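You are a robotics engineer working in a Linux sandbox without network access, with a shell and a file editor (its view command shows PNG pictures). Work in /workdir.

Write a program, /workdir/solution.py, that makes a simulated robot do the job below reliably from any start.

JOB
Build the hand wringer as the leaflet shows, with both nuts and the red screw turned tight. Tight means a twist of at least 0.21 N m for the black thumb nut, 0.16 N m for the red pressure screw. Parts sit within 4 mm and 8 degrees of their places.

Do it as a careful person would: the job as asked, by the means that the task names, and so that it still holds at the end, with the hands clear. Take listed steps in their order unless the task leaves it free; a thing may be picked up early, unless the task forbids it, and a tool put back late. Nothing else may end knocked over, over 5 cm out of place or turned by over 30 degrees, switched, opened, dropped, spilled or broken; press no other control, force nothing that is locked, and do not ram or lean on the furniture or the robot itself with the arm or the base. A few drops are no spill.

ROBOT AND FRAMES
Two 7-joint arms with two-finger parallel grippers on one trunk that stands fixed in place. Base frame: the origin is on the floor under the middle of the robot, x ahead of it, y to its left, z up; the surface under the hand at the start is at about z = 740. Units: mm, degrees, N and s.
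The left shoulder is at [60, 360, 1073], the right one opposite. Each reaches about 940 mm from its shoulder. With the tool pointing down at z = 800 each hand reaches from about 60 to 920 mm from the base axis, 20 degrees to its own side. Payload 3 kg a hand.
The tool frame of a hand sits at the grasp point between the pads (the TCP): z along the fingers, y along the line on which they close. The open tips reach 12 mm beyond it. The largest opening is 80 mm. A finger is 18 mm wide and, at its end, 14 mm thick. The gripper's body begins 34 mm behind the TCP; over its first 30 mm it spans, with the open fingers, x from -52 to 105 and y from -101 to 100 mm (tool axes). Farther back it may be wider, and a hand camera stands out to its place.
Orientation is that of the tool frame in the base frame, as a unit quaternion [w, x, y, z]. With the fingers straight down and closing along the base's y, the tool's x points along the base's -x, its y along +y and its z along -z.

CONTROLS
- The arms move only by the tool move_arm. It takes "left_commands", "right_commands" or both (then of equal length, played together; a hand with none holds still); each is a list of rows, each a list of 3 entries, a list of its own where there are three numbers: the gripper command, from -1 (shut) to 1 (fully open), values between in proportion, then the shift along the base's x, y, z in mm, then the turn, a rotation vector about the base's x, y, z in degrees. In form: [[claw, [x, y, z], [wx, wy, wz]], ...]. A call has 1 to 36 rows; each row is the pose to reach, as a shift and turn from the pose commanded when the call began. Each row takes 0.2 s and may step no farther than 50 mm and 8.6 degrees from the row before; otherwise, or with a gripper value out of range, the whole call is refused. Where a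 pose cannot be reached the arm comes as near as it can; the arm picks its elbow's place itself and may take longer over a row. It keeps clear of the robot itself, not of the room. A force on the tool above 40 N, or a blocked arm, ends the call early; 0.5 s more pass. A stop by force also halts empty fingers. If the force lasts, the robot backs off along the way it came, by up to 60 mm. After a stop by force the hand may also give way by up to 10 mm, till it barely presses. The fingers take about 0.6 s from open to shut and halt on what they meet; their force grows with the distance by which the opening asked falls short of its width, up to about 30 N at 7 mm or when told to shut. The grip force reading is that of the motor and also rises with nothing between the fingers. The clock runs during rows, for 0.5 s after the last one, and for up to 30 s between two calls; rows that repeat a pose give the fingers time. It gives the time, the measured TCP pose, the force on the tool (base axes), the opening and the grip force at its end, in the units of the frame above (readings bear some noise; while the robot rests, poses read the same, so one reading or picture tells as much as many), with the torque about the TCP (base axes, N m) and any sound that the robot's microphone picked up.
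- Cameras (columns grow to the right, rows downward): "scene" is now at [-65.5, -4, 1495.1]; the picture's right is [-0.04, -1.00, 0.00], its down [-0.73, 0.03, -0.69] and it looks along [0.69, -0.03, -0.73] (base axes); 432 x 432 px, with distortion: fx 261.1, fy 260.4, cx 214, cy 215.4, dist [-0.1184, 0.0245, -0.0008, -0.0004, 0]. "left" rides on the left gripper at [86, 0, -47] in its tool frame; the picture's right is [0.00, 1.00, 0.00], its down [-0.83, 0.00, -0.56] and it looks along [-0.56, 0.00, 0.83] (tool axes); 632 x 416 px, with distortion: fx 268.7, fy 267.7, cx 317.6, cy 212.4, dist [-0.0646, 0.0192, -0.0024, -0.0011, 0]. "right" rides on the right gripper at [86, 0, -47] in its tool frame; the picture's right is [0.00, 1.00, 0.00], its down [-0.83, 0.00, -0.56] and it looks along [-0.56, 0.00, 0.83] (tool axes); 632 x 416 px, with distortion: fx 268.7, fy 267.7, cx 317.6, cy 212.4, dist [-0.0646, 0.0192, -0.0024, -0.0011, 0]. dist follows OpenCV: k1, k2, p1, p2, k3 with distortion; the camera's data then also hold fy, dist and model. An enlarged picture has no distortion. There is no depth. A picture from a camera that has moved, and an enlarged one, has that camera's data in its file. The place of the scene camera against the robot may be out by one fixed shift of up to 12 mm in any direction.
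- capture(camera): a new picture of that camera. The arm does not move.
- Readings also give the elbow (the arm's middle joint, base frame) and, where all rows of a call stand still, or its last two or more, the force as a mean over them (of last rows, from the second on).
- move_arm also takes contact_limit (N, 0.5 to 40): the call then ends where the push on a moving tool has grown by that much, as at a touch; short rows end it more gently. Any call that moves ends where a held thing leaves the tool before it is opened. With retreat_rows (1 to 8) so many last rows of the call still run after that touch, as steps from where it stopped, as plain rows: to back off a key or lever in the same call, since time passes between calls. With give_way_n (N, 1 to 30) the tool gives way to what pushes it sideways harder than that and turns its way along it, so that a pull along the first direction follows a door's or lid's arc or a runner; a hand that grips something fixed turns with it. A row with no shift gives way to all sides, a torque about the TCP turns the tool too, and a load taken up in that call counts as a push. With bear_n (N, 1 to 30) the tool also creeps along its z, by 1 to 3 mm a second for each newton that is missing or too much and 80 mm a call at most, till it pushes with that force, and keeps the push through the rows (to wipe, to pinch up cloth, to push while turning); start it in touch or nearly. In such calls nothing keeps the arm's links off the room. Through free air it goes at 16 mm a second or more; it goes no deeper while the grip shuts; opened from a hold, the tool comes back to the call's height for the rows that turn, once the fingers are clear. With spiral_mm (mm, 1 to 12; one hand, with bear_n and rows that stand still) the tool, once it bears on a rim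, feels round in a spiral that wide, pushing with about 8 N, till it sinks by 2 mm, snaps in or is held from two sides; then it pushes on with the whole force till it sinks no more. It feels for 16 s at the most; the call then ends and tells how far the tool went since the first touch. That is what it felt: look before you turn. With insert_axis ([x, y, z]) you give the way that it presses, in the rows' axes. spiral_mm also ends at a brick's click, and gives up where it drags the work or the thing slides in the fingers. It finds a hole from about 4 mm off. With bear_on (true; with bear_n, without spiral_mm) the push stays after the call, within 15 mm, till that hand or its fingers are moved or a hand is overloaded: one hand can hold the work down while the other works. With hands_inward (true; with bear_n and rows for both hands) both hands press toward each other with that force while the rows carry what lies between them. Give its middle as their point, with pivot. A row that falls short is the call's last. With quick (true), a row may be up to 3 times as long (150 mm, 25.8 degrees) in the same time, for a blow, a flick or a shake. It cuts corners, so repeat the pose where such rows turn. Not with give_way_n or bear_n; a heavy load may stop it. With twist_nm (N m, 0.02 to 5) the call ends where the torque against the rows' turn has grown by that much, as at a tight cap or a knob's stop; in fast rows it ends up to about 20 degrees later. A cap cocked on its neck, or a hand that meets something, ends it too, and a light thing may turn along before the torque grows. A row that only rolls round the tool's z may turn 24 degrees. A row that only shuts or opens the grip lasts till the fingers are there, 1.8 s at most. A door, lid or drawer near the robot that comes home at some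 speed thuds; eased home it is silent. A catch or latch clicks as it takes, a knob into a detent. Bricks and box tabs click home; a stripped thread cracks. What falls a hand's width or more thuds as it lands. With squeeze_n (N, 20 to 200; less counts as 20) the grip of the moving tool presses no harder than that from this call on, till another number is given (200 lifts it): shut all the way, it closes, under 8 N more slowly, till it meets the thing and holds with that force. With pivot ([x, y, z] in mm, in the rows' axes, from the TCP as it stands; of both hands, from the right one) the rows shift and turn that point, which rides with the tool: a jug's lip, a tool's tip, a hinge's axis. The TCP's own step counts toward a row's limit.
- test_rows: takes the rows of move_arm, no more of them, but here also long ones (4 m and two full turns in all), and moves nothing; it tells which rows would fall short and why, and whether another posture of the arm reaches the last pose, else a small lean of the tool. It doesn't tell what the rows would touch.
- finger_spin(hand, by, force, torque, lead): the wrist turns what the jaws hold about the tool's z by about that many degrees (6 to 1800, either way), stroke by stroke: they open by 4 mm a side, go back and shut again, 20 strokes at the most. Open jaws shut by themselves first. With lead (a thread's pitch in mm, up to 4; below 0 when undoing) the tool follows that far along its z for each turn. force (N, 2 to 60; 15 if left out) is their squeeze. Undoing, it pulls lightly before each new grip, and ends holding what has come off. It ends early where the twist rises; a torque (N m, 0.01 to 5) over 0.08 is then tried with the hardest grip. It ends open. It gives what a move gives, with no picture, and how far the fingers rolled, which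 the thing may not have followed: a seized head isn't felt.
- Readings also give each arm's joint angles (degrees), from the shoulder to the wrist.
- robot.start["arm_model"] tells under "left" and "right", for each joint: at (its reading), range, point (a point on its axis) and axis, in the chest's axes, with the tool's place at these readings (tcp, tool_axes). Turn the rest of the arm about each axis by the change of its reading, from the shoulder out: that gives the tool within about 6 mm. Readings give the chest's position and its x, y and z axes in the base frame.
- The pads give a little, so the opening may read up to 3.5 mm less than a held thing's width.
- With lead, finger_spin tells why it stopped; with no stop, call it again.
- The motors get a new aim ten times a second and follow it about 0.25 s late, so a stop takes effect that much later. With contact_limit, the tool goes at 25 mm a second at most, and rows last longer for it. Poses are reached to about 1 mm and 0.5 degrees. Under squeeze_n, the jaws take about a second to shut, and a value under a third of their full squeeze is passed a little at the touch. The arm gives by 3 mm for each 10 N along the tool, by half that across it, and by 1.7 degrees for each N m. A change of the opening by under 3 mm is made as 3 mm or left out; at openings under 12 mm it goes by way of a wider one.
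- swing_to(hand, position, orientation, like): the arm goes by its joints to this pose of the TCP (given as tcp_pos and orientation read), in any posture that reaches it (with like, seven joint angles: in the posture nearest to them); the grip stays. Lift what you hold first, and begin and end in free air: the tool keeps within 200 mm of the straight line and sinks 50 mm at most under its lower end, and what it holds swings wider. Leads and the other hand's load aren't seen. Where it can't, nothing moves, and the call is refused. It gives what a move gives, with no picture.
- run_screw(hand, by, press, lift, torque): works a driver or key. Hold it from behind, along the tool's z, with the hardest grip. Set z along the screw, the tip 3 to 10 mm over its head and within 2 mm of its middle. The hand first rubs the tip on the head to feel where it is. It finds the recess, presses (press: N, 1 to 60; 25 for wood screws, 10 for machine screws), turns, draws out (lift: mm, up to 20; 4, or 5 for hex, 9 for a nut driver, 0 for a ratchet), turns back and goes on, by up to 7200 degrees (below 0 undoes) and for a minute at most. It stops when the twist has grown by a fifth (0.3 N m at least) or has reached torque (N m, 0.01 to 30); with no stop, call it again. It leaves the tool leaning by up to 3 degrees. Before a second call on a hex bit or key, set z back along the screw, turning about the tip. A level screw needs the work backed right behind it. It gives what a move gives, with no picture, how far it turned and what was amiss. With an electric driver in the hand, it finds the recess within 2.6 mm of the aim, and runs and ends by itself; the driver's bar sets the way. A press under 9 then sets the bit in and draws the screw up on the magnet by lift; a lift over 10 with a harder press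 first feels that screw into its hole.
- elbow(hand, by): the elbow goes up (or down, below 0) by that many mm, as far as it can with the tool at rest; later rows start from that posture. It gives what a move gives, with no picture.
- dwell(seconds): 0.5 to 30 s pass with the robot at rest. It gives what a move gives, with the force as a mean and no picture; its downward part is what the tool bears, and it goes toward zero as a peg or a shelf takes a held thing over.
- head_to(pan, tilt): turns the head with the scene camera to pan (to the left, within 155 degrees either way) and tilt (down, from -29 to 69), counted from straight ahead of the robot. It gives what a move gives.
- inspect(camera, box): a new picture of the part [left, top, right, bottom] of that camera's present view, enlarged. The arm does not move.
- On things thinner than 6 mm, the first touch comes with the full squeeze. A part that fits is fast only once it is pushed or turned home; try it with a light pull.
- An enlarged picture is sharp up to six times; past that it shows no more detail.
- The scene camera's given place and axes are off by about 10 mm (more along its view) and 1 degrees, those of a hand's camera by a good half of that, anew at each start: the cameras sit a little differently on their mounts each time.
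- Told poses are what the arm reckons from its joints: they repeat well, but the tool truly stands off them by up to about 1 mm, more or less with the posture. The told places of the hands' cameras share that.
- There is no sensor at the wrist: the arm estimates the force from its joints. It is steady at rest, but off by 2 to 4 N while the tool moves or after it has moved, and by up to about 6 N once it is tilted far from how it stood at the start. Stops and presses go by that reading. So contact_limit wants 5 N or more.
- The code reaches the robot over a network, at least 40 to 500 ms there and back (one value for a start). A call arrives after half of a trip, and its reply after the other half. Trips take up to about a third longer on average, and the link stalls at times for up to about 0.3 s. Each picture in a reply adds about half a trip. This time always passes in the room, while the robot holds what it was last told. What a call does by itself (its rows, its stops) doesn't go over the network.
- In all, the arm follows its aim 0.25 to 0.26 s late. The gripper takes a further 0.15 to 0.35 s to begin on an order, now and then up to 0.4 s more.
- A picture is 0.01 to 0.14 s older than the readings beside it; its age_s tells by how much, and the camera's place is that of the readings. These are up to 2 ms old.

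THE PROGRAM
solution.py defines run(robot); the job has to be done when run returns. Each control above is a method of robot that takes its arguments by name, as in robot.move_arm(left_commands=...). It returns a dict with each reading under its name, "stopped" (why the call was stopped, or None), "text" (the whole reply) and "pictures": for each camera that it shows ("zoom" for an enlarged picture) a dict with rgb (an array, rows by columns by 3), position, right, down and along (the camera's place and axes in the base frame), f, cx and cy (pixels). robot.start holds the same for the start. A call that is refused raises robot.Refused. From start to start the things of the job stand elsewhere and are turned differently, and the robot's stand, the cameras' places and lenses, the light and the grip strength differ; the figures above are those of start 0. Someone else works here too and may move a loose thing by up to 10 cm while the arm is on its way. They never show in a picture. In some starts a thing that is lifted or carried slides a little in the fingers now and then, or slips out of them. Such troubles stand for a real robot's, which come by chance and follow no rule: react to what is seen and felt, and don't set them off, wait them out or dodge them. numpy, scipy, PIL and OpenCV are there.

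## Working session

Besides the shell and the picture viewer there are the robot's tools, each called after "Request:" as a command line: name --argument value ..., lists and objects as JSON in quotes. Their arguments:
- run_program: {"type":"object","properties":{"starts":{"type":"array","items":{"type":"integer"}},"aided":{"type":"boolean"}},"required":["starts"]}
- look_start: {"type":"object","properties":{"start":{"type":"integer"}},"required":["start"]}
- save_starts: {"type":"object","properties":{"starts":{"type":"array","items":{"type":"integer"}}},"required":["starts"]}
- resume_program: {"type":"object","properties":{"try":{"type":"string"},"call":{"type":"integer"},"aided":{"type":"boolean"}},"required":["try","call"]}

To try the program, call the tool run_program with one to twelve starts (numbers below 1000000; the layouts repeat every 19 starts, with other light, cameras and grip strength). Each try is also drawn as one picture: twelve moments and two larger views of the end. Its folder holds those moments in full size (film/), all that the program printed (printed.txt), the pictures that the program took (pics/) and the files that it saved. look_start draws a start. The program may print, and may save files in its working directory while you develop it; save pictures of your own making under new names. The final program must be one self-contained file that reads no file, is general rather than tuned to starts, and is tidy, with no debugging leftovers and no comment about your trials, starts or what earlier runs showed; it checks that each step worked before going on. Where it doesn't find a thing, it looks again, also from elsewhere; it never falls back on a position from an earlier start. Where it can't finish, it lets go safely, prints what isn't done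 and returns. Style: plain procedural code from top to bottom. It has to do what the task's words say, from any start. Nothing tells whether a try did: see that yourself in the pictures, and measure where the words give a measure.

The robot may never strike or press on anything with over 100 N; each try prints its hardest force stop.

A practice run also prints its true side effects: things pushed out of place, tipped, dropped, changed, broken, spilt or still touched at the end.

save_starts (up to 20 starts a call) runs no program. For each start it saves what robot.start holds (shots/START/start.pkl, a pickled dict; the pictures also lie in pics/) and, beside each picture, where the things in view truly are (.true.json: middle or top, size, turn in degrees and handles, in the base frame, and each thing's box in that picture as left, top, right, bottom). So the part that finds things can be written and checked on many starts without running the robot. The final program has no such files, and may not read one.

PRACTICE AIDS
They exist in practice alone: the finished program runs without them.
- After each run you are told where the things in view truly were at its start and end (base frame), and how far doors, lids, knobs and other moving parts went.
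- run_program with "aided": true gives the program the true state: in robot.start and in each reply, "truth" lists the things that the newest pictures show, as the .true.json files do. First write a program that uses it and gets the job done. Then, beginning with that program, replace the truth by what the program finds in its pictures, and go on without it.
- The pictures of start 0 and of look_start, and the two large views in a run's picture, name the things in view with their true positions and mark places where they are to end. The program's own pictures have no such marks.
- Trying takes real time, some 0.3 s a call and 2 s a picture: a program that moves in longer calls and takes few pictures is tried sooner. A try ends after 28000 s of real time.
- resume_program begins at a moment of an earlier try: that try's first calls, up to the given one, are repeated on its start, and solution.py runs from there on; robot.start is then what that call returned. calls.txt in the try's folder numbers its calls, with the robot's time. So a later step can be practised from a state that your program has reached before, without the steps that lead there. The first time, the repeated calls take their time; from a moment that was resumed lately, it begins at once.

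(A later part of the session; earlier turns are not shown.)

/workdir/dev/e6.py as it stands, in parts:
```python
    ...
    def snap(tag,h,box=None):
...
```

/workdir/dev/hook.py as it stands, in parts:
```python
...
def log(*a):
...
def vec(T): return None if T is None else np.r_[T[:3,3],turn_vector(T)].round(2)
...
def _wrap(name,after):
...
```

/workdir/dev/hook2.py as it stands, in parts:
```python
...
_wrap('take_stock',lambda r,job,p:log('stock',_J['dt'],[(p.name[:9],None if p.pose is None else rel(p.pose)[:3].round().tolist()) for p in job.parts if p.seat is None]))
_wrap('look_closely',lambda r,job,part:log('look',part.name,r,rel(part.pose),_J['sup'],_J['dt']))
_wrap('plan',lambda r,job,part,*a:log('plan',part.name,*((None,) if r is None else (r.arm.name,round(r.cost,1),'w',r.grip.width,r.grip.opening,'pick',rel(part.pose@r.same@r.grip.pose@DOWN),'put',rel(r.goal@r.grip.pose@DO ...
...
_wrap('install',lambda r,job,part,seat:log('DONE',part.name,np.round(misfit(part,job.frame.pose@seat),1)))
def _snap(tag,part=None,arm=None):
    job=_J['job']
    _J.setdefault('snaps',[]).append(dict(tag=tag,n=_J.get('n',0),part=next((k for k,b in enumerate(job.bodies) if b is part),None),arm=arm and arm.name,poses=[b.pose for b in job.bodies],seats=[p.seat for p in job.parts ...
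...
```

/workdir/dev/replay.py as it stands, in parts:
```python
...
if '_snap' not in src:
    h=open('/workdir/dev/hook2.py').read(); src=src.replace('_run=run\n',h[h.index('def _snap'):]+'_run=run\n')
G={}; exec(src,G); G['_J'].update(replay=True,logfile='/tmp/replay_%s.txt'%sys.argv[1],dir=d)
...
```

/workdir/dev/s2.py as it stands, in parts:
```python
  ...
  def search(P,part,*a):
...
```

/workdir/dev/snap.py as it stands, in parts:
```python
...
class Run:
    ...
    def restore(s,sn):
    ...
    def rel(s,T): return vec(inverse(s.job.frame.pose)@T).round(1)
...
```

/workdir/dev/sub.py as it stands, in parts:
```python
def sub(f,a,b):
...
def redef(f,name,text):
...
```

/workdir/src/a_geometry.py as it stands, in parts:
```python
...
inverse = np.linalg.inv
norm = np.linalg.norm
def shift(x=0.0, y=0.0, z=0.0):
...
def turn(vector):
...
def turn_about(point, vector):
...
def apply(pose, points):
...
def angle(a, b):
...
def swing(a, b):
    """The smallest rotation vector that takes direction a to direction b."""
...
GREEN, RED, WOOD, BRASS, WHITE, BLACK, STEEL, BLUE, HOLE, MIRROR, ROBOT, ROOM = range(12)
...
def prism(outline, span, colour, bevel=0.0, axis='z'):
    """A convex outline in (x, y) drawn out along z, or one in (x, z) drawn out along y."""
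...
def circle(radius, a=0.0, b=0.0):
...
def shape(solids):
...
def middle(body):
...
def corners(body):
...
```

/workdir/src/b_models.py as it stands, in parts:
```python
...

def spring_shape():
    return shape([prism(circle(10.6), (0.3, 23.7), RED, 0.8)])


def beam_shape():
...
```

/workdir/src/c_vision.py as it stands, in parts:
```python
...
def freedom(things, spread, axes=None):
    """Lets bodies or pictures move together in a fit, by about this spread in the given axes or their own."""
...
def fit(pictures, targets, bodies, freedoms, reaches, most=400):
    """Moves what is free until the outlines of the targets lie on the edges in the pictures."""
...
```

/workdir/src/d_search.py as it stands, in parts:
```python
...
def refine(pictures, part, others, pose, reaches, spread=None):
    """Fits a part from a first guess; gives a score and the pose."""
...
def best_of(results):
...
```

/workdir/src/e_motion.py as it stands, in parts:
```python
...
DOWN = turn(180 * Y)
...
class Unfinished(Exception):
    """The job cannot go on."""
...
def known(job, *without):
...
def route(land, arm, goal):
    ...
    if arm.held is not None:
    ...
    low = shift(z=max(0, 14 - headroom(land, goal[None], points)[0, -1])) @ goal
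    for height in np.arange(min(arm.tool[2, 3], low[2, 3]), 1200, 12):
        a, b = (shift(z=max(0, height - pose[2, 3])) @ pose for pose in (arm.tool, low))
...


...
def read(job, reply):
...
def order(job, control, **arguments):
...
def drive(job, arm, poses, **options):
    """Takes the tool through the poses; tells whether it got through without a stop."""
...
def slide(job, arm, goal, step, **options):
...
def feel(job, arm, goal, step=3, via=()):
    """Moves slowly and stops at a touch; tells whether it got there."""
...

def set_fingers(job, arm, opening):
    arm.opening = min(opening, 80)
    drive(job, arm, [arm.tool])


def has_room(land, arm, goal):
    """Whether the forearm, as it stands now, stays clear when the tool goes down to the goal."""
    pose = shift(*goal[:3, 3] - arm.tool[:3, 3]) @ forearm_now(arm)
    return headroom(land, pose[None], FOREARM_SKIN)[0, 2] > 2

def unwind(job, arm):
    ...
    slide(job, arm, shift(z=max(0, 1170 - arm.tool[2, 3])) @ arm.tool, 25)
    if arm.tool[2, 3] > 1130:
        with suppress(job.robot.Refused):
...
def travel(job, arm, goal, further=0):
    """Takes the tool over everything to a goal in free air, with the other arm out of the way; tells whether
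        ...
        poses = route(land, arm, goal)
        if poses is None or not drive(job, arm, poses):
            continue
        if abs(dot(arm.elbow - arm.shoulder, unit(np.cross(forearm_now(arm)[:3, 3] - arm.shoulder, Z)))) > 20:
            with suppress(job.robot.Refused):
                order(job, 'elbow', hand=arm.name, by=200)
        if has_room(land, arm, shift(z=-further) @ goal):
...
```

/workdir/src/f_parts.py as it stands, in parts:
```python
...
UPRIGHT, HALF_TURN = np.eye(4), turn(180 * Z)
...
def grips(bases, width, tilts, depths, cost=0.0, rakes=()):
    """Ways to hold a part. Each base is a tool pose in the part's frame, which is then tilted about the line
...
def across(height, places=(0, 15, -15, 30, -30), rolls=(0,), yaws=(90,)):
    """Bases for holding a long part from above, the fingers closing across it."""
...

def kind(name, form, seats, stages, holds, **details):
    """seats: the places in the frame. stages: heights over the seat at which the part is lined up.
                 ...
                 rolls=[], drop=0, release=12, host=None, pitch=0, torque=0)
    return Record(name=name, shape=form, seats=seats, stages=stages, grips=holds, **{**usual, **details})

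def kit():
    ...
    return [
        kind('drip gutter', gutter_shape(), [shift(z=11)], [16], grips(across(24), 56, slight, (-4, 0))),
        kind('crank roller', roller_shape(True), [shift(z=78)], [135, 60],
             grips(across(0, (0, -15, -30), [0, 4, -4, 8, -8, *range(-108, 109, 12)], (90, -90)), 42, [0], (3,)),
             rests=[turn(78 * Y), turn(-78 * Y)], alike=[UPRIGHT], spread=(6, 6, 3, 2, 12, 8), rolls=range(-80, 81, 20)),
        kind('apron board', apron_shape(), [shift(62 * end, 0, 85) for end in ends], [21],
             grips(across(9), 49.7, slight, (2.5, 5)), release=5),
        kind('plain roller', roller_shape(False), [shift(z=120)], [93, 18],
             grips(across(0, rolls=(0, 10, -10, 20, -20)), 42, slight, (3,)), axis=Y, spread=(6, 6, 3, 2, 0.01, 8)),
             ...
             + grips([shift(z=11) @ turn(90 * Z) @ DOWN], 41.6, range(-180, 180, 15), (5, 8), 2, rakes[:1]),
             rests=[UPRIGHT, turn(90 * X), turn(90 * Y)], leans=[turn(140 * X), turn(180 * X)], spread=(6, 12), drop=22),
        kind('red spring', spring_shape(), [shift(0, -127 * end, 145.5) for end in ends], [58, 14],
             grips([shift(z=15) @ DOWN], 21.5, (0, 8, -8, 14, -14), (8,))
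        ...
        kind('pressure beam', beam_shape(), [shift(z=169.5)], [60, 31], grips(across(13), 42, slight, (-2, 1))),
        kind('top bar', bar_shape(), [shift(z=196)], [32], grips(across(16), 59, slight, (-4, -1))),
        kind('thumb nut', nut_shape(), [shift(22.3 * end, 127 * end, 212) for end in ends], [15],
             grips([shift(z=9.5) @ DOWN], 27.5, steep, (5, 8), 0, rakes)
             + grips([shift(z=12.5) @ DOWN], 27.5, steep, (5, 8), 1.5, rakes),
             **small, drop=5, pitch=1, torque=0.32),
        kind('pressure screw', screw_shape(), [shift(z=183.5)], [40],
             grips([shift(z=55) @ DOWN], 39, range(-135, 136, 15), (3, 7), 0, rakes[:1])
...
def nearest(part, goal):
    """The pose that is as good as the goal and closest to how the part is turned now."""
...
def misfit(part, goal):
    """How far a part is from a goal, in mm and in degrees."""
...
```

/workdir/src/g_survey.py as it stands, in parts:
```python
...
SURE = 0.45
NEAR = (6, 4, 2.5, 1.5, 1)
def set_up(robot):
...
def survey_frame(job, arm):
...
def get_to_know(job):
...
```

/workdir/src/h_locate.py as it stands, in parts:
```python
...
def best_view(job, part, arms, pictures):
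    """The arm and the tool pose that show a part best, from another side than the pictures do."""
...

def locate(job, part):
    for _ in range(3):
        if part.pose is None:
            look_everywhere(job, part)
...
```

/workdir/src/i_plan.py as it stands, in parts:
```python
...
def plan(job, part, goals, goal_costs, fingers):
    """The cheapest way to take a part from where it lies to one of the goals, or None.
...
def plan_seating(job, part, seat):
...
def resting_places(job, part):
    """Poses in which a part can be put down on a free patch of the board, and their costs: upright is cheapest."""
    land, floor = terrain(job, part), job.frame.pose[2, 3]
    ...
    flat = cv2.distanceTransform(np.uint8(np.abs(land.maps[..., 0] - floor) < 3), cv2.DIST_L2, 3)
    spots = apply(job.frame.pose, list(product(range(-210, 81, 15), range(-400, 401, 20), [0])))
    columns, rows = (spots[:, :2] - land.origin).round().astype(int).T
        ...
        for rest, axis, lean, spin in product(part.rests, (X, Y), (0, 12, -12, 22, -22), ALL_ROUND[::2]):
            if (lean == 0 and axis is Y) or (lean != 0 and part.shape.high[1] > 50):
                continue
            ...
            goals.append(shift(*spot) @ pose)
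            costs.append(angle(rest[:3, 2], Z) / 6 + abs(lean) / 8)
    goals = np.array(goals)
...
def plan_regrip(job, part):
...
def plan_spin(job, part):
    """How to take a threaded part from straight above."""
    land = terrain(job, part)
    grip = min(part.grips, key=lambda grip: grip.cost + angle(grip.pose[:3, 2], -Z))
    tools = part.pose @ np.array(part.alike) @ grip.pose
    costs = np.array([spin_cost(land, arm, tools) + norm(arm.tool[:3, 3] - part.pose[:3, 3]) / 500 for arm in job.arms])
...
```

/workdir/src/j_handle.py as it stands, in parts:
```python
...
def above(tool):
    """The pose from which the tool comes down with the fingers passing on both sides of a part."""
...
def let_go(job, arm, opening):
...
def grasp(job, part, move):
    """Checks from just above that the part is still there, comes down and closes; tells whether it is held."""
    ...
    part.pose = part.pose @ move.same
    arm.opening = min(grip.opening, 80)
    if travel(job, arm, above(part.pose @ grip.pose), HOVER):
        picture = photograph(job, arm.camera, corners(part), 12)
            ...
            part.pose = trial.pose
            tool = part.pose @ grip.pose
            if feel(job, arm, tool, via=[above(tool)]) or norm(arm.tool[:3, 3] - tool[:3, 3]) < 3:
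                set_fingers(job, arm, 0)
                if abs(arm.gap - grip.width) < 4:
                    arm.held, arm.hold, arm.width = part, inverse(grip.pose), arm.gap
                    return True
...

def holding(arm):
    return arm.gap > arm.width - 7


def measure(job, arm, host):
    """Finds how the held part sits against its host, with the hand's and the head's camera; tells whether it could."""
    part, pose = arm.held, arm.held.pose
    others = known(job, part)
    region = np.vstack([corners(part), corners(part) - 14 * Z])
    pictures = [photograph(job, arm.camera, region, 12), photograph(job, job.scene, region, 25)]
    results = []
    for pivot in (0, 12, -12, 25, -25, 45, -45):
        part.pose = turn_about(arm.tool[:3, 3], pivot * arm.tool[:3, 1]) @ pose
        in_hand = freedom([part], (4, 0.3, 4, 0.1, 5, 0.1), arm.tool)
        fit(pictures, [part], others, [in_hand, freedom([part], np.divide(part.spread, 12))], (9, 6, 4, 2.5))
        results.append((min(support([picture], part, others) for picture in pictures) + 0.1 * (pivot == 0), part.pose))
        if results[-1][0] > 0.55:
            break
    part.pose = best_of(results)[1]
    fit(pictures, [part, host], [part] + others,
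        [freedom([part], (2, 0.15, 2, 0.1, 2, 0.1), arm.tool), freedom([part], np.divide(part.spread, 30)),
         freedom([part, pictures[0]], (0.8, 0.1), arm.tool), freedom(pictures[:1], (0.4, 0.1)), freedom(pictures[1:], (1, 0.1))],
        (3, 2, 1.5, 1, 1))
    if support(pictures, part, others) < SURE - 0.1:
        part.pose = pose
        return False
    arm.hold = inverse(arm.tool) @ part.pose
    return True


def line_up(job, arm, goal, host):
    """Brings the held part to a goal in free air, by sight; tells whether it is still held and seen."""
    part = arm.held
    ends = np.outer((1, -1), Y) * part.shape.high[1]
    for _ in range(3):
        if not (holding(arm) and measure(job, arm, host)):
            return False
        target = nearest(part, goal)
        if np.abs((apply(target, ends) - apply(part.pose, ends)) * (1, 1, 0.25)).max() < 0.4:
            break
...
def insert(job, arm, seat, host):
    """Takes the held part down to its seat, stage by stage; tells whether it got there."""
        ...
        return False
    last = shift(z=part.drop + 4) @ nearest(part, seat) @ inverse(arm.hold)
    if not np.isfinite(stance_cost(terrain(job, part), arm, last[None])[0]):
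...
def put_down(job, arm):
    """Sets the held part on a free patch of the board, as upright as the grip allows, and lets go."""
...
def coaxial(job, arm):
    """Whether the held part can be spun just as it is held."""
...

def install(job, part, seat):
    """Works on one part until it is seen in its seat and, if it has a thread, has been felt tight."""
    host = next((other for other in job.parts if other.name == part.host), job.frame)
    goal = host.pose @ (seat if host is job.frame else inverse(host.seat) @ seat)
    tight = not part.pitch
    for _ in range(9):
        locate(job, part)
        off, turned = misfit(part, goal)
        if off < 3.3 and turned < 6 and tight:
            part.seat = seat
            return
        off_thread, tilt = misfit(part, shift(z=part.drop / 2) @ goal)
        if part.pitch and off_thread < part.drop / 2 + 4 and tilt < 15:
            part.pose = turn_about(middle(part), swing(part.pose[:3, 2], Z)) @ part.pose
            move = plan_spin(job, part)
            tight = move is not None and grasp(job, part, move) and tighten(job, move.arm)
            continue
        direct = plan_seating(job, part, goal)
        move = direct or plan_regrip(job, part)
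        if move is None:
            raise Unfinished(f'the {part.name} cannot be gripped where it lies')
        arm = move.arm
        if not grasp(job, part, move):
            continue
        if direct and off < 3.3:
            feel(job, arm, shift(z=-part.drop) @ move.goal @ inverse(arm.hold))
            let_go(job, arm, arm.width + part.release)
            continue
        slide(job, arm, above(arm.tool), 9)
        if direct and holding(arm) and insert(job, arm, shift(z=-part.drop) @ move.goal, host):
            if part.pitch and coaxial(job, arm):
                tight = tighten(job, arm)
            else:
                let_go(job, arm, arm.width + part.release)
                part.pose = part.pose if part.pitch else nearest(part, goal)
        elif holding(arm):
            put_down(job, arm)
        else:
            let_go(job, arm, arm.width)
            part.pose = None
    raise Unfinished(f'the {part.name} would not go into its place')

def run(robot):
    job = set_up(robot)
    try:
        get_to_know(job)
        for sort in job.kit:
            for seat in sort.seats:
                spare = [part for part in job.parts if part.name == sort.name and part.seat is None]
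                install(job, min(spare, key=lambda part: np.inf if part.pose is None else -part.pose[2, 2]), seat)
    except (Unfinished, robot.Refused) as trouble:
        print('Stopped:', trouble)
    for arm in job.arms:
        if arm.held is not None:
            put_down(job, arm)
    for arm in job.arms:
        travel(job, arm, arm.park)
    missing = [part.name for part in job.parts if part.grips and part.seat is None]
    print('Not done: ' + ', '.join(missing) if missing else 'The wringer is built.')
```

View /tmp/a.png

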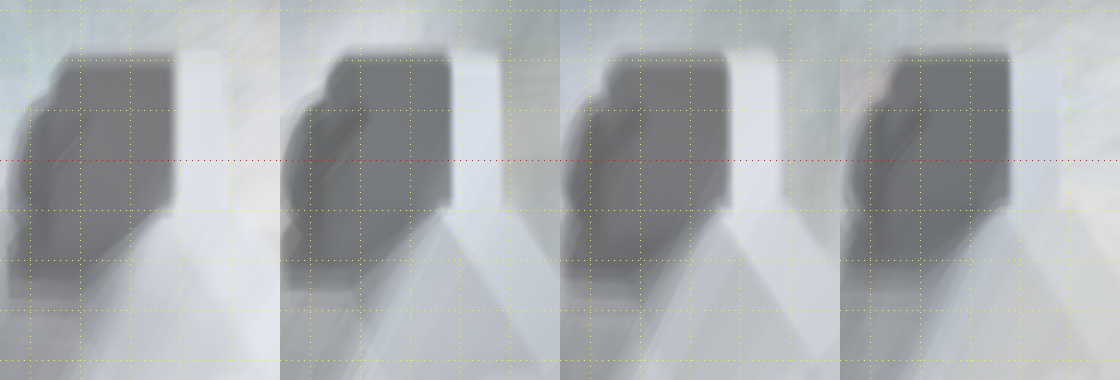

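```bash
cd /workdir && python3 - <<'EOF'
exec(open('dev/sub.py').read())
redef('src/b_models.py','spring_shape','''
def spring_shape():
    return shape([prism(circle(10.6), (0.3, 23.7), RED, 0.8), prism(circle(7.6), (0.2, 23.8), HOLE)])
''')
f='src/f_parts.py'
for a,b in (("shift(z=11)], [16]","shift(z=12)], [16]"),("[shift(z=78)]","[shift(z=78.3)]"),("62 * end, 0, 85)","62 * end, 0, 85.5)"),("[shift(z=120)]","[shift(z=120.3)]"),("125.5)","126.5)"),("145.5)","146.5)"),("[shift(z=196)]","[shift(z=196.5)]"),("end, 212)","end, 212.8)"),("z=183.5","z=184"),("drop=2)","drop=5)"),("drop=22)","drop=21)")): sub(f,a,b)
sub(f,"alike=[UPRIGHT], spread=(6, 6, 3, 2, 12, 8), rolls=range(-80, 81, 20)),","alike=[UPRIGHT], axis=Y, spread=(6, 6, 3, 2, 12, 8),\n             rolls=range(-80, 81, 20)),")
sub(f,"27.5, steep, (5, 8), 1.5, rakes),\n             **small,","27.5, steep, (5, 8), 1.5, rakes)\n             + grips([shift(z=6.5) @ DOWN], 27.5, (125, 140, 155, -125, -140, -155), (5, 8), 3),\n             **small, leans=[turn(180 * Y)],")

f='src/e_motion.py'
sub(f,"    for height in np.arange(min(arm.tool[2, 3], low[2, 3]), 1200, 12):","    for height in np.arange(max(min(arm.tool[2, 3], low[2, 3]), land.maps[0, 0, 0] + 105), 1200, 12):")
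sub(f,"if arm.tool[2, 3] > 1130:","if arm.tool[2, 3] > 1030:")
sub(f,"""        if poses is None or not drive(job, arm, poses):
            continue
""","""        if poses is None or not drive(job, arm, poses):
            if arm.held is not None and not holding(arm):
                return False
            continue
""")
redef(f,'set_fingers','''
def set_fingers(job, arm, opening):
    arm.opening = min(opening, 80)
    drive(job, arm, [arm.tool], squeeze_n=150)


def holding(arm):
    return arm.gap > arm.width - 7
''')

f='src/h_locate.py'
redef(f,'look_closely','''
def wringer(job):
    return [job.frame] + [part for part in job.parts if part.seat is not None]


def follow_frame(job):
    """Checks whether a push has shifted the frame, and if so finds it again with all that is in it."""
    trial, sliding = Record(shape=job.frame.shape, pose=job.frame.pose), (8, 8, 0.01, 0.01, 0.01, 3)
    picture = photograph(job, job.scene, corners(job.frame), 40)
    fit([picture], [trial], known(job, job.frame), [freedom([trial], sliding)], (12, 8, 5, 3, 2))
    if np.abs(corners(trial) - corners(job.frame)).max() > 2.5:
        fit(survey_frame(job, job.arms[0]), wringer(job), known(job), [freedom(wringer(job), sliding)], (20, 12, 8, 5, 3, 2))


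def look_closely(job, part):
    """Looks from two sides, if need be from three, at where a part should be; tells whether it is there."""
    pictures, arms, others = [], job.arms, known(job, part)
    for _ in range(3):
        arm, tool = best_view(job, part, arms, pictures)
        if arm is not None and travel(job, arm, tool):
            pictures.append(photograph(job, arm.camera, corners(part), 25))
            fit(pictures[-1:], wringer(job), known(job), [freedom(pictures[-1:], (0.7, 0.02))], (4, 2.5, 1.5))
            arms = [arm]
        if len(pictures) < 2:
            continue
        score, pose = refine(pictures, part, others, part.pose, NEAR)
        if score < 0.65:
            floor = max(corners(part)[:, 2].min(), job.board.pose[2, 3])
            score, pose = best_of([(score + 0.03, pose), search(pictures, part, others, middle(part), 30, floor)]
                                  + [refine(pictures, part, others, shift(z=z) @ part.pose, NEAR) for z in range(8, part.drop + 9, 8)])
        if score > SURE + 0.1 * (len(pictures) < 3):
            level = turn_about(apply(pose, part.shape.middle), swing(pose[:3, 2], Z * pose[2, 2])) @ pose
            if abs(pose[2, 2]) > 0.96 and part.small:
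                pose = best_of([(score - 0.15, pose), refine(pictures, part, others, level, NEAR[2:], (3, 3, 3, 0.01, 0.01, 5))])[1]
            part.pose = pose
            return True
    return False
''')
sub(f,"def locate(job, part):\n","def locate(job, part):\n    follow_frame(job)\n")
sub('src/f_parts.py',"return Record(name=name, shape=form, seats","return Record(name=name, shape=form, small=form.high[1] < 50, seats")

f='src/i_plan.py'
sub(f,"range(-210, 81, 15)","range(-170, 81, 15)")
sub(f,"(lean != 0 and part.shape.high[1] > 50)","(lean != 0 and not part.small)")
sub(f,"costs.append(angle(rest[:3, 2], Z) / 6 + abs(lean) / 8)","costs.append(angle(rest[:3, 2], Z) / 6 + abs(lean) / 8 + 2 * (1 - pose[0, 2]) + norm(spot - middle(part)) / 200)")
sub(f,"and their costs: upright is cheapest.\"\"\"","and their costs: upright is cheapest,\n    then lying with its top away from the robot.\"\"\"")
sub(f,"    grip = min(part.grips, key=lambda grip: grip.cost + angle(grip.pose[:3, 2], -Z))\n","    grip = min(part.grips, key=lambda grip: grip.cost + angle(grip.pose[:3, 2], -Z) - 0.4 * grip.pose[2, 3])\n")

f='src/j_handle.py'
s=open(f).read(); s=s.replace("def holding(arm):\n    return arm.gap > arm.width - 7\n\n\n",""); open(f,'w').write(s)
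sub(f,"arm.held, arm.hold, arm.width = part, inverse(grip.pose), arm.gap","arm.held, arm.hold, arm.width, arm.seen = part, inverse(grip.pose), arm.gap, None")
sub(f,"above(part.pose @ grip.pose)","above(part.pose @ grip.start)")
sub(f,"tool = part.pose @ grip.pose\n","tool = part.pose @ grip.start\n")
sub(f,"    arm.opening = min(grip.opening, 80)\n","    arm.opening = grip.opening\n")
redef(f,'measure','''
def measure(job, arm, host):
    """Finds how the held part sits against its host, with the hand's and the head's camera; tells whether it could.
    How it sits in the fingers is worked out at first sight, and again when it no longer looks the same."""
    part, pose = arm.held, arm.held.pose
    others = known(job, part)
    region = np.vstack([corners(part), corners(part) - 14 * Z])
    near, far = pictures = [photograph(job, arm.camera, region, 12), photograph(job, job.scene, region, 25)]
    part.pose = pose if arm.seen is None else near.pose @ arm.seen

    def cameras():
        return [freedom([near, part], (0.8, 0.1), arm.tool), freedom([far], (1.5, 0.1))]

    def in_hand(share):
        return [freedom([part], np.multiply((4, 0.3, 4, 0.2, 5, 0.2), share), arm.tool),
                freedom([part], np.multiply(part.spread, share / 12))]

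    fit(pictures, [host] + [part] * (arm.seen is not None), [part] + others, cameras(), (5, 3, 2, 1.5))
    start = part.pose
    results = [(0 if arm.seen is None else support(pictures, part, others) + 0.2, start)]
    for pivot in (0, 12, -12, 25, -25, 45, -45):
        part.pose = turn_about(arm.tool[:3, 3], pivot * arm.tool[:3, 1]) @ start
        fit(pictures, [part], others, in_hand(1), (9, 6, 4, 2.5, 1.5))
        results.append((support(pictures, part, others) + 0.1 * (pivot == 0), part.pose))
        if best_of(results)[0] > 0.6:
            break
    part.pose = best_of(results)[1]
    if part.pose is not start:
        fit(pictures, [part, host], [part] + others, in_hand(0.5) + cameras(), (3, 2, 1.5, 1, 1))
    if max(support(pictures, part, others), support([near], part, others)) < SURE - 0.15:
        part.pose = pose
        return False
    arm.hold, arm.seen = inverse(arm.tool) @ part.pose, inverse(near.pose) @ part.pose
    return True
''')
sub(f,"shift(z=part.drop + 4) @ nearest","shift(z=part.drop + 2.5) @ nearest")
redef(f,'tighten','''
def tighten(job, arm, goal):
    """Spins the held part down its thread and lets go; tells whether the twist rose to its torque."""
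    part, arm.held = arm.held, None
    lowest, rolled, stopped = (goal @ inverse(arm.hold))[2, 3], 0, None
    while stopped is None and rolled < 360 * (part.drop + 9) / part.pitch:
        if arm.tool[2, 3] < lowest + part.pitch:
            set_fingers(job, arm, arm.width + 12)
            slide(job, arm, shift(z=lowest + 2 * part.pitch - arm.tool[2, 3]) @ arm.tool, 3)
        reply = order(job, 'finger_spin', hand=arm.name, by=720, lead=part.pitch, torque=part.torque)
        rolled, stopped = rolled + max(reply['fingers rolled'], 360), reply['stopped']
    let_go(job, arm, arm.width + 16)
    part.pose = nearest(part, goal)
    return stopped is not None and 'torque asked' in stopped
''')
redef(f,'install','''
def install(job, part, seat):
    """Works on one part until it is seen in its seat and, if it has a thread, has been felt tight."""
    host = next((other for other in job.parts if other.name == part.host), job.frame)
    tight, awkward = not part.pitch, 11
    for _ in range(12):
        locate(job, part)
        goal = host.pose @ (seat if host is job.frame else inverse(host.seat) @ seat)
        off, turned = misfit(part, goal)
        if off < 3.3 and turned < 6.5 and tight:
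            part.seat = seat
            return
        off_thread, tilt = misfit(part, shift(z=part.drop / 2) @ goal)
        if part.pitch and off_thread < part.drop / 2 + 4 and tilt < 15:
            part.pose = turn_about(middle(part), swing(part.pose[:3, 2], Z)) @ part.pose
            move = plan_spin(job, part)
            tight = move is not None and grasp(job, part, move) and tighten(job, move.arm, goal)
            continue
        move = direct = plan_seating(job, part, goal)
        if direct is None or direct.cost > awkward:
            move = plan_regrip(job, part) or direct
        if move is None:
            raise Unfinished(f'the {part.name} cannot be gripped where it lies')
        arm = move.arm
        if not grasp(job, part, move):
            continue
        lifted = slide(job, arm, above(arm.tool), 5, contact_limit=18)
        if lifted and move is direct and insert(job, arm, shift(z=-part.drop) @ move.goal, host):
            if part.pitch and coaxial(job, arm):
                tight = tighten(job, arm, goal)
            else:
                let_go(job, arm, arm.width + part.release)
                part.pose = part.pose if part.pitch else nearest(part, goal)
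        elif not holding(arm):
            let_go(job, arm, arm.width)
            part.pose = None
        elif lifted:
            put_down(job, arm)
            awkward += 4
        else:
            let_go(job, arm, move.grip.opening)
    raise Unfinished(f'the {part.name} would not go into its place')


def hang_crank(job):
    """Brings the crank back to hanging straight down if the work has turned it."""
    roller = next(part for part in job.parts if part.name == 'crank roller')
    for _ in range(2 if roller.seat is not None else 0):
        goal = job.frame.pose @ roller.seat
        picture = photograph(job, job.scene, apply(roller.pose, roller.shape.solids[-1].corners), 60)
        fit([picture], [roller], known(job, roller), [freedom([roller], (0.01, 0.01, 0.01, 0.01, 10, 0.01))], (16, 9, 5, 3, 2))
        if angle(roller.pose[:3, 2], Z) < 4.5 or not look_closely(job, roller) or angle(roller.pose[:3, 2], Z) < 3:
            return
        handle = Record(**{**vars(roller), 'grips': CRANK_GRIPS})
        move = plan(job, handle, goal[None], lambda *_: np.zeros(1), False)
        if move is not None and grasp(job, roller, move):
            upright = turn_about(roller.pose[:3, 3], swing(roller.pose[:3, 2], Z))
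            feel(job, move.arm, upright @ move.arm.tool, 2)
            let_go(job, move.arm, move.grip.opening)
''')
redef(f,'run','''
def run(robot):
    job = set_up(robot)
    try:
        get_to_know(job)
        for sort in job.kit:
            for seat in sort.seats:
                spare = [part for part in job.parts if part.name == sort.name and part.seat is None]
                install(job, min(spare, key=lambda part: np.inf if part.pose is None else -part.pose[2, 2]), seat)
                hang_crank(job)
    except (Unfinished, robot.Refused) as trouble:
        print('Stopped:', trouble)
    for arm in job.arms if job.frame.pose is not None else ():
        with suppress(Unfinished, robot.Refused):
            if arm.held is not None:
                put_down(job, arm)
            travel(job, arm, arm.park)
    missing = [part.name for part in job.parts if part.grips and part.seat is None]
    print('Not done: ' + ', '.join(missing) if missing else 'The wringer is built.')
''')
sub('src/f_parts.py',"def kind(","CRANK_GRIPS = grips(across(-55, (-195, -203), range(-30, 31, 10), (90, -90)), 17.6, range(-45, 46, 15), (5,))\n\n\ndef kind(")
sub('dev/hook2.py',"def _snap","_wrap('survey_frame',lambda r,*a:log('survey frame'))\n_wrap('hang_crank',lambda r,job:job.parts[1].seat is not None and log('  crank',rel(job.parts[1].pose)[4],'frame',vec(job.frame.pose)[[0,1,5]]))\ndef _snap")
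EOF
cat > dev/m8.py <<'EOF'
exec(open('/workdir/dev/snap.py').read())
_s=support; SUP=[]
def support(*a): SUP.append(_s(*a)); return SUP[-1]
for name in sys.argv[2:]:
  r=Run(name); seen=None; hold=None
  for sn in r.S:
    if sn['tag']!='measure':
        if seen is not None: print()
        seen=None; continue
    job,part,arm=r.restore(sn)
    if not any(k in part.name for k in sys.argv[1].split(',')): continue
    P=r.pictures(sn,2); arm.seen=seen; old=part.pose
    host=job.board if part.pose[2,3]<job.frame.pose[2,3]+70 and abs(r.rel(part.pose)[0])>100 else job.parts[10] if 'screw' in part.name else job.frame
    photograph=lambda *a:P.pop(0); ok=measure(job,arm,host)
    if seen is None: print(name[-2:],sn['n'],part.name[-6:],end=' ')
    v=vec(inverse(arm.camera.place@arm.camera.mount@arm.seen)@DOWN).round(1) if ok else None
    print('FAIL' if not ok else 'same' if seen is not None and np.allclose(seen,arm.seen) else v.tolist(),'%.2f'%SUP[-2],end=' | '); seen=arm.seen
EOF
OMP_NUM_THREADS=1 python3 dev/m8.py e,r,n,o 019_start0 019_start12 > /tmp/o1 2>&1 &  OMP_NUM_THREADS=1 python3 dev/m8.py spring,block,nut,screw,beam 019_start2 > /tmp/o2 2>&1; wait; cat /tmp/o1 /tmp/o2
```

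```text
t0 61 gutter [-0.4, -3.1, 22.2, -0.2, -0.9, 90.4] 0.80 | [-0.4, -3.2, 22.5, -0.2, -1.0, 90.5] 0.67 | [-0.5, -3.6, 22.0, -0.7, -1.2, 90.4] 0.84 | [-0.6, -3.7, 22.5, -0.5, -1.5, 90.5] 0.65 | [-1.1, -3.8, 23.4, -0.2, -1.9, 90.8] 0.61 | 
t0 97 roller [-5.8, -3.8, 0.7, -63.4, -63.9, 73.2] 0.74 | [-5.7, -3.8, 0.5, -63.4, -63.9, 73.1] 0.72 | [-5.7, -3.7, 0.4, -63.4, -63.9, 73.2] 0.73 | [-5.9, -3.7, 0.3, -63.3, -63.9, 73.2] 0.75 | [-5.6, -3.8, 0.7, -63.4, -63.8, 73.1] 0.68 | [-5.4, -3.8, 0.7, -63.5, -63.7, 73.1] 0.71 | [-5.4, -3.8, 0.4, -63.5, -63.6, 73.1] 0.72 | [-5.5, -8.2, 0.7, -63.5, -63.7, 72.9] 0.68 | 
t0 141 roller [-3.8, -1.0, 2.1, -46.8, -46.9, 81.1] 0.63 | [-4.0, -1.1, 2.0, -46.9, -46.9, 81.1] 0.70 | [-3.9, -1.0, 2.1, -46.8, -46.9, 81.1] 0.69 | [-4.0, -1.0, 2.0, -46.8, -46.9, 81.1] 0.68 | [-3.4, -0.9, 1.8, -46.9, -46.8, 81.1] 0.69 | [-3.7, -1.0, 1.7, -46.9, -46.8, 81.1] 0.71 | [-3.7, -1.0, 1.8, -46.9, -46.8, 81.1] 0.73 | [-3.8, -1.0, 2.1, -46.7, -47.0, 81.1] 0.68 | 
t0 190  board [0.7, -1.1, 20.1, 0.8, 0.4, 90.1] 0.95 | [0.7, -1.2, 20.5, 1.0, 0.3, 90.0] 0.95 | [0.7, -1.3, 20.7, 1.0, 0.3, 90.0] 0.93 | [0.6, -1.1, 20.4, 1.0, 0.2, 90.1] 0.93 | [0.8, -1.2, 20.5, 0.9, 0.2, 90.2] 0.95 | 
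t0 226  board [0.7, -2.3, 16.2, 0.2, -0.3, 89.8] 0.94 | [0.6, -2.3, 16.2, 0.2, -0.3, 89.8] 0.94 | [0.6, -2.3, 16.3, 0.3, -0.3, 89.8] 0.94 | [0.7, -2.3, 16.3, 0.3, -0.4, 89.7] 0.94 | [0.9, -2.4, 16.5, 0.2, -0.3, 89.8] 0.82 | 
t0 264 roller [0.6, 28.2, 5.0, 0.2, -0.1, 89.9] 0.72 | [0.8, 28.2, 4.4, 0.0, 0.1, 89.9] 0.88 | [0.9, 28.2, 4.6, 0.1, 0.1, 89.9] 0.90 | [0.7, 28.3, 4.1, 0.0, 0.1, 90.0] 0.87 | [0.6, 28.0, 4.8, -0.1, 0.2, 89.9] 0.67 | [0.7, 28.0, 4.8, -0.1, 0.2, 89.9] 0.72 | [0.6, 28.0, 4.7, -0.1, 0.3, 89.9] 0.77 | 
t0 305  block [0.3, -0.3, 22.9, 0.1, 7.8, 1.5] 0.76 | [-0.5, 0.1, 23.8, -0.2, 8.1, 1.7] 0.45 | 
t0 329  block [0.4, -0.2, 23.1, 0.1, 7.6, 1.4] 0.81 | [0.1, -0.1, 23.5, -0.0, 7.6, 1.4] 0.78 | [-0.1, -0.1, 23.8, -0.1, 7.7, 1.3] 0.82 | [-0.3, -0.0, 24.0, -0.2, 7.8, 1.4] 0.78 | [0.0, -0.1, 23.4, -0.2, 7.8, 1.4] 0.77 | [-0.3, 0.1, 23.6, -0.3, 7.8, 1.5] 0.66 | [-0.0, -0.1, 23.4, -0.3, 7.8, 1.4] 0.80 | [-0.1, -0.0, 23.3, -0.3, 7.8, 1.5] 0.70 | 
12 64 gutter [-0.1, -2.3, 20.0, -0.9, 0.1, 90.0] 0.93 | [-0.0, -2.4, 20.2, -0.8, 0.1, 90.0] 0.88 | [-0.1, -2.4, 20.5, -0.7, -0.1, 90.2] 0.86 | [-0.1, -2.3, 20.4, -0.7, -0.1, 90.2] 0.85 | [-0.1, -2.3, 20.6, -0.6, -0.2, 90.2] 0.93 | 
12 137 roller [-5.3, 4.3, 0.1, 65.5, -64.9, -72.0] 0.64 | [-5.2, 4.7, 0.0, 65.4, -64.9, -72.0] 0.71 | [-5.2, 4.4, -0.1, 65.4, -64.9, -72.1] 0.64 | [-5.1, 5.0, -0.0, 65.4, -64.8, -72.1] 0.71 | [-5.2, 3.0, -0.4, 65.4, -64.9, -72.0] 0.79 | [-5.1, 4.7, 0.0, 65.4, -64.8, -72.0] 0.76 | [-5.2, 3.1, -0.3, 65.4, -64.9, -71.9] 0.78 | [-4.7, 3.2, -0.3, 64.5, -65.9, -73.0] 0.78 | [-4.5, 4.4, 0.1, 64.6, -66.0, -72.9] 0.82 | [-4.5, 3.7, -0.0, 64.6, -66.1, -72.9] 0.80 | [-4.7, 1.9, -0.2, 62.4, -67.4, -75.1] 0.65 | [-5.5, 5.8, 0.4, 62.3, -67.2, -75.2] 0.78 | [-5.4, 2.2, -0.2, 62.5, -67.5, -75.1] 0.67 | [-4.9, 5.5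, 0.5, 62.4, -67.3, -75.1] 0.82 | 
12 209  board [0.6, 0.2, 14.9, 0.5, 0.6, 90.1] 0.74 | [0.5, 0.2, 15.0, 0.5, 0.6, 90.1] 0.88 | [0.5, 0.2, 15.0, 0.6, 0.6, 90.0] 0.91 | [0.6, 0.2, 15.1, 0.6, 0.5, 90.0] 0.94 | [0.6, 0.2, 15.0, 0.6, 0.6, 90.1] 0.95 | 
12 246  board [0.5, -1.4, 14.7, 0.4, -0.0, 89.7] 0.94 | [0.5, -1.3, 14.3, 0.2, 0.1, 89.8] 0.95 | [0.6, -1.4, 14.7, 0.2, 0.1, 89.7] 0.94 | [0.7, -1.5, 14.6, 0.2, 0.2, 89.7] 0.89 | 
12 280 roller [0.8, 27.3, 4.3, -0.0, 0.1, 89.9] 0.61 | [0.8, 27.2, 4.4, -0.2, 0.3, 89.9] 0.59 | [0.7, 27.2, 4.4, -0.1, 0.2, 89.9] 0.59 | [0.7, 27.2, 4.3, -0.1, 0.3, 89.9] 0.61 | [0.7, 27.2, 4.1, -0.3, 0.4, 89.9] 0.55 | [0.5, 27.2, 4.1, -0.3, 0.5, 89.9] 0.58 | [0.5, 27.2, 4.0, -0.3, 0.5, 90.0] 0.59 | [0.5, 27.1, 3.9, -0.4, 0.6, 89.9] 0.61 | 
12 325  block [1.1, -0.3, 23.2, 0.6, 7.6, 1.1] 0.83 | [1.0, -0.2, 23.5, 0.6, 7.6, 1.2] 0.83 | [1.0, -0.2, 23.5, 0.6, 7.6, 1.2] 0.80 | [1.0, -0.2, 23.6, 0.5, 7.6, 1.2] 0.81 | [0.9, -0.1, 23.2, 0.4, 7.7, 1.3] 0.76 | [0.7, -0.0, 23.5, 0.3, 7.8, 1.4] 0.76 | [0.6, 0.0, 23.7, 0.2, 7.9, 1.5] 0.78 | [0.6, -0.0, 23.3, 0.0, 8.1, 1.5] 0.75 | 
12 375  block [0.9, -0.5, 22.4, 0.8, 7.7, 0.4] 0.85 | [0.8, -0.5, 22.6, 0.7, 7.7, 0.3] 0.83 | [0.8, -0.5, 22.6, 0.7, 7.8, 0.3] 0.85 | [0.7, -0.5, 22.6, 0.7, 7.8, 0.3] 0.83 | [0.6, -0.4, 22.6, 0.6, 7.8, 0.4] 0.83 | [0.5, -0.3, 22.7, 0.5, 7.9, 0.5] 0.84 | [0.6, -0.4, 22.5, 0.5, 7.9, 0.5] 0.82 | 
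12 417 spring [2.5, -0.6, 23.5, 0.6, 18.5, -0.1] 0.80 | [2.4, -0.5, 23.9, 0.5, 18.5, -0.1] 0.88 | [2.4, -0.5, 23.9, 0.5, 18.6, -0.1] 0.84 | [2.4, -0.5, 23.9, 0.4, 18.6, -0.0] 0.83 | [2.5, -0.7, 23.5, 0.4, 18.6, -0.0] 0.53 | [2.5, -0.6, 23.5, 0.4, 18.6, -0.0] 0.64 | [2.5, -0.7, 23.5, 0.4, 18.7, -0.0] 0.60 | [2.8, -1.0, 23.3, 0.3, 18.7, -0.0] 0.55 | 
12 503 spring [-0.7, -0.5, 24.5, 0.0, 4.5, -0.1] 0.79 | [-0.9, -0.6, 25.1, 0.1, 4.5, -0.4] 0.74 | 
12 527 spring [-1.4, -0.5, 24.4, 0.1, 4.4, -0.2] 0.84 | [-1.6, -0.6, 25.0, 0.1, 4.4, -0.4] 0.78 | 
12 553 spring [1.7, -0.5, 24.1, -0.1, 12.6, -0.2] 0.80 | [1.5, -0.3, 24.0, -0.1, 12.6, -0.1] 0.81 | [1.6, -0.4, 24.2, -0.1, 12.6, -0.1] 0.82 | [1.8, -0.5, 23.6, -0.1, 12.6, -0.0] 0.82 | [1.4, -0.3, 24.4, -0.3, 12.7, 0.1] 0.75 | 
t2 389  block [0.8, -0.3, 22.9, 0.2, 7.8, 0.4] 0.78 | [0.3, -0.1, 23.7, 0.1, 8.0, 0.4] 0.82 | [0.1, -0.1, 23.6, -0.1, 8.2, 0.4] 0.80 | [0.8, -0.2, 23.0, 0.1, 7.8, 0.6] 0.74 | [0.5, -0.2, 23.1, -0.1, 8.0, 0.6] 0.83 | [-0.2, 0.2, 23.9, -0.2, 8.1, 0.6] 0.65 | [0.1, -0.0, 23.7, -0.2, 8.2, 0.6] 0.82 | [0.0, -0.0, 23.9, -0.3, 8.2, 0.7] 0.64 | 
t2 440  block [0.1, -0.3, 23.3, -0.2, 7.3, -0.4] 0.87 | [-0.1, -0.2, 23.6, -0.2, 7.3, -0.4] 0.83 | [-0.1, -0.2, 23.6, -0.2, 7.3, -0.4] 0.85 | [-0.4, -0.1, 24.2, -0.3, 7.4, -0.4] 0.83 | [-0.5, -0.1, 24.1, -0.4, 7.5, -0.3] 0.84 | [-0.1, -0.3, 23.6, -0.4, 7.5, -0.3] 0.81 | 
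t2 478 spring [0.6, -0.6, 25.2, 0.8, 10.2, 0.2] 0.88 | [0.8, -0.8, 24.6, 0.7, 10.3, -0.0] 0.83 | 
t2 502 spring [1.9, 0.1, 24.0, -0.0, 11.3, -0.1] 0.87 | [1.7, 0.2, 24.0, -0.0, 11.3, -0.2] 0.87 | 
t2 529 spring [0.7, -0.6, 24.4, 0.5, 10.3, 0.1] 0.85 | [0.7, -0.8, 24.5, 0.4, 10.4, -0.1] 0.76 | 
t2 554 spring [1.3, 0.1, 24.3, -0.3, 12.1, -0.1] 0.85 | [1.2, 0.3, 24.0, -0.3, 12.1, -0.1] 0.91 | 
t2 581 spring [-0.2, -0.4, 23.8, 0.5, 10.5, 0.0] 0.83 | [-4.3, -0.0, 28.3, 0.4, 7.1, -0.2] 0.73 | 
t2 606 spring [0.8, -0.5, 24.0, 0.4, 11.4, 0.0] 0.86 | [1.0, -0.7, 23.3, 0.3, 11.5, -0.1] 0.80 | 
t2 630 spring [1.6, 0.0, 24.9, -0.5, 11.9, -0.1] 0.84 | [1.5, -0.0, 24.8, -0.6, 12.0, -0.2] 0.88 | 
t2 656 spring [2.2, -0.6, 23.2, 0.5, 11.6, 0.1] 0.83 | [1.5, -0.3, 24.2, 0.3, 11.7, 0.1] 0.92 | [1.7, -0.4, 23.9, 0.3, 11.7, 0.1] 0.82 | [4.7, -0.2, 20.6, 0.6, 12.9, 0.0] 0.76 | [5.3, -0.1, 20.3, 0.4, 14.2, 0.1] 0.77 | [3.4, -0.3, 22.2, -0.4, 13.1, 0.1] 0.83 | [2.7, 0.2, 22.6, -0.5, 13.2, 0.1] 0.62 | [4.9, -0.2, 21.0, -0.9, 16.0, 0.1] 0.73 | [4.3, 0.1, 21.5, -1.1, 16.2, 0.0] 0.70 | 
t2 705 spring [2.9, -0.5, 23.2, 0.0, 16.8, 0.0] 0.86 | [2.9, -0.5, 23.3, 0.1, 16.8, -0.0] 0.90 | 
t2 735 spring [1.0, 0.1, 25.6, -0.3, 9.7, -0.1] 0.84 | [1.1, 0.0, 25.7, -0.3, 9.7, -0.1] 0.87 | 
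t2 763 spring [3.1, -0.4, 21.9, 0.5, 13.0, 0.0] 0.84 | [2.4, -0.1, 23.2, 0.3, 13.2, 0.0] 0.78 | [2.0, -0.0, 23.4, 0.2, 13.4, -0.0] 0.78 | [2.2, -0.3, 23.6, 0.1, 13.4, -0.0] 0.92 | [2.0, -0.1, 23.2, 0.1, 13.5, -0.0] 0.95 | [2.2, -0.3, 23.6, 0.1, 13.5, 0.0] 0.80 | 
t2 803 e beam [-0.3, 3.3, 11.8, -0.9, -0.9, 89.9] 0.69 | [-0.2, 3.4, 11.8, -0.9, -0.9, 89.9] 0.68 | [-0.3, 3.0, 11.8, -1.3, -1.4, 89.9] 0.88 | [-0.2, 3.0, 11.7, -1.3, -1.4, 89.9] 0.65 | [-0.2, 3.0, 12.0, -1.2, -1.5, 89.8] 0.88 | [-0.2, 3.0, 11.9, -1.3, -1.5, 89.8] 0.77 | [-0.2, 3.1, 11.8, -1.5, -1.7, 89.8] 0.70 | [-0.3, 3.1, 11.6, -1.6, -1.6, 89.8] 0.54 | 
t2 880 mb nut [2.1, 0.1, 18.0, -0.1, 19.1, -0.1] 0.85 | [1.9, 0.1, 18.3, -0.3, 19.3, -0.2] 0.89 | [1.7, 0.0, 18.6, -0.4, 19.4, -0.2] 0.93 | [1.6, 0.0, 18.6, -0.5, 19.5, -0.2] 0.90 | [2.8, 0.0, 17.9, -0.0, 19.0, -0.3] 0.91 | 
t2 950 mb nut [2.6, -0.1, 16.9, -0.1, 15.2, 0.1] 0.72 | [1.1, -0.0, 18.7, -0.2, 9.9, 0.0] 0.80 | [1.2, -0.1, 18.4, -0.2, 9.9, 0.0] 0.66 | [0.6, 0.4, 19.1, -0.2, 9.9, 0.0] 0.67 | [0.7, 0.3, 18.7, -0.2, 9.9, -0.0] 0.69 | 
t2 1001  screw [-1.8, -0.1, 60.1, 0.2, 0.1, -0.7] 0.76 | [-1.7, -0.1, 60.0, 0.2, -0.1, -1.1] 0.71 | [-0.3, -0.1, 59.1, 0.0, -0.8, -0.4] 0.64 | 
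```

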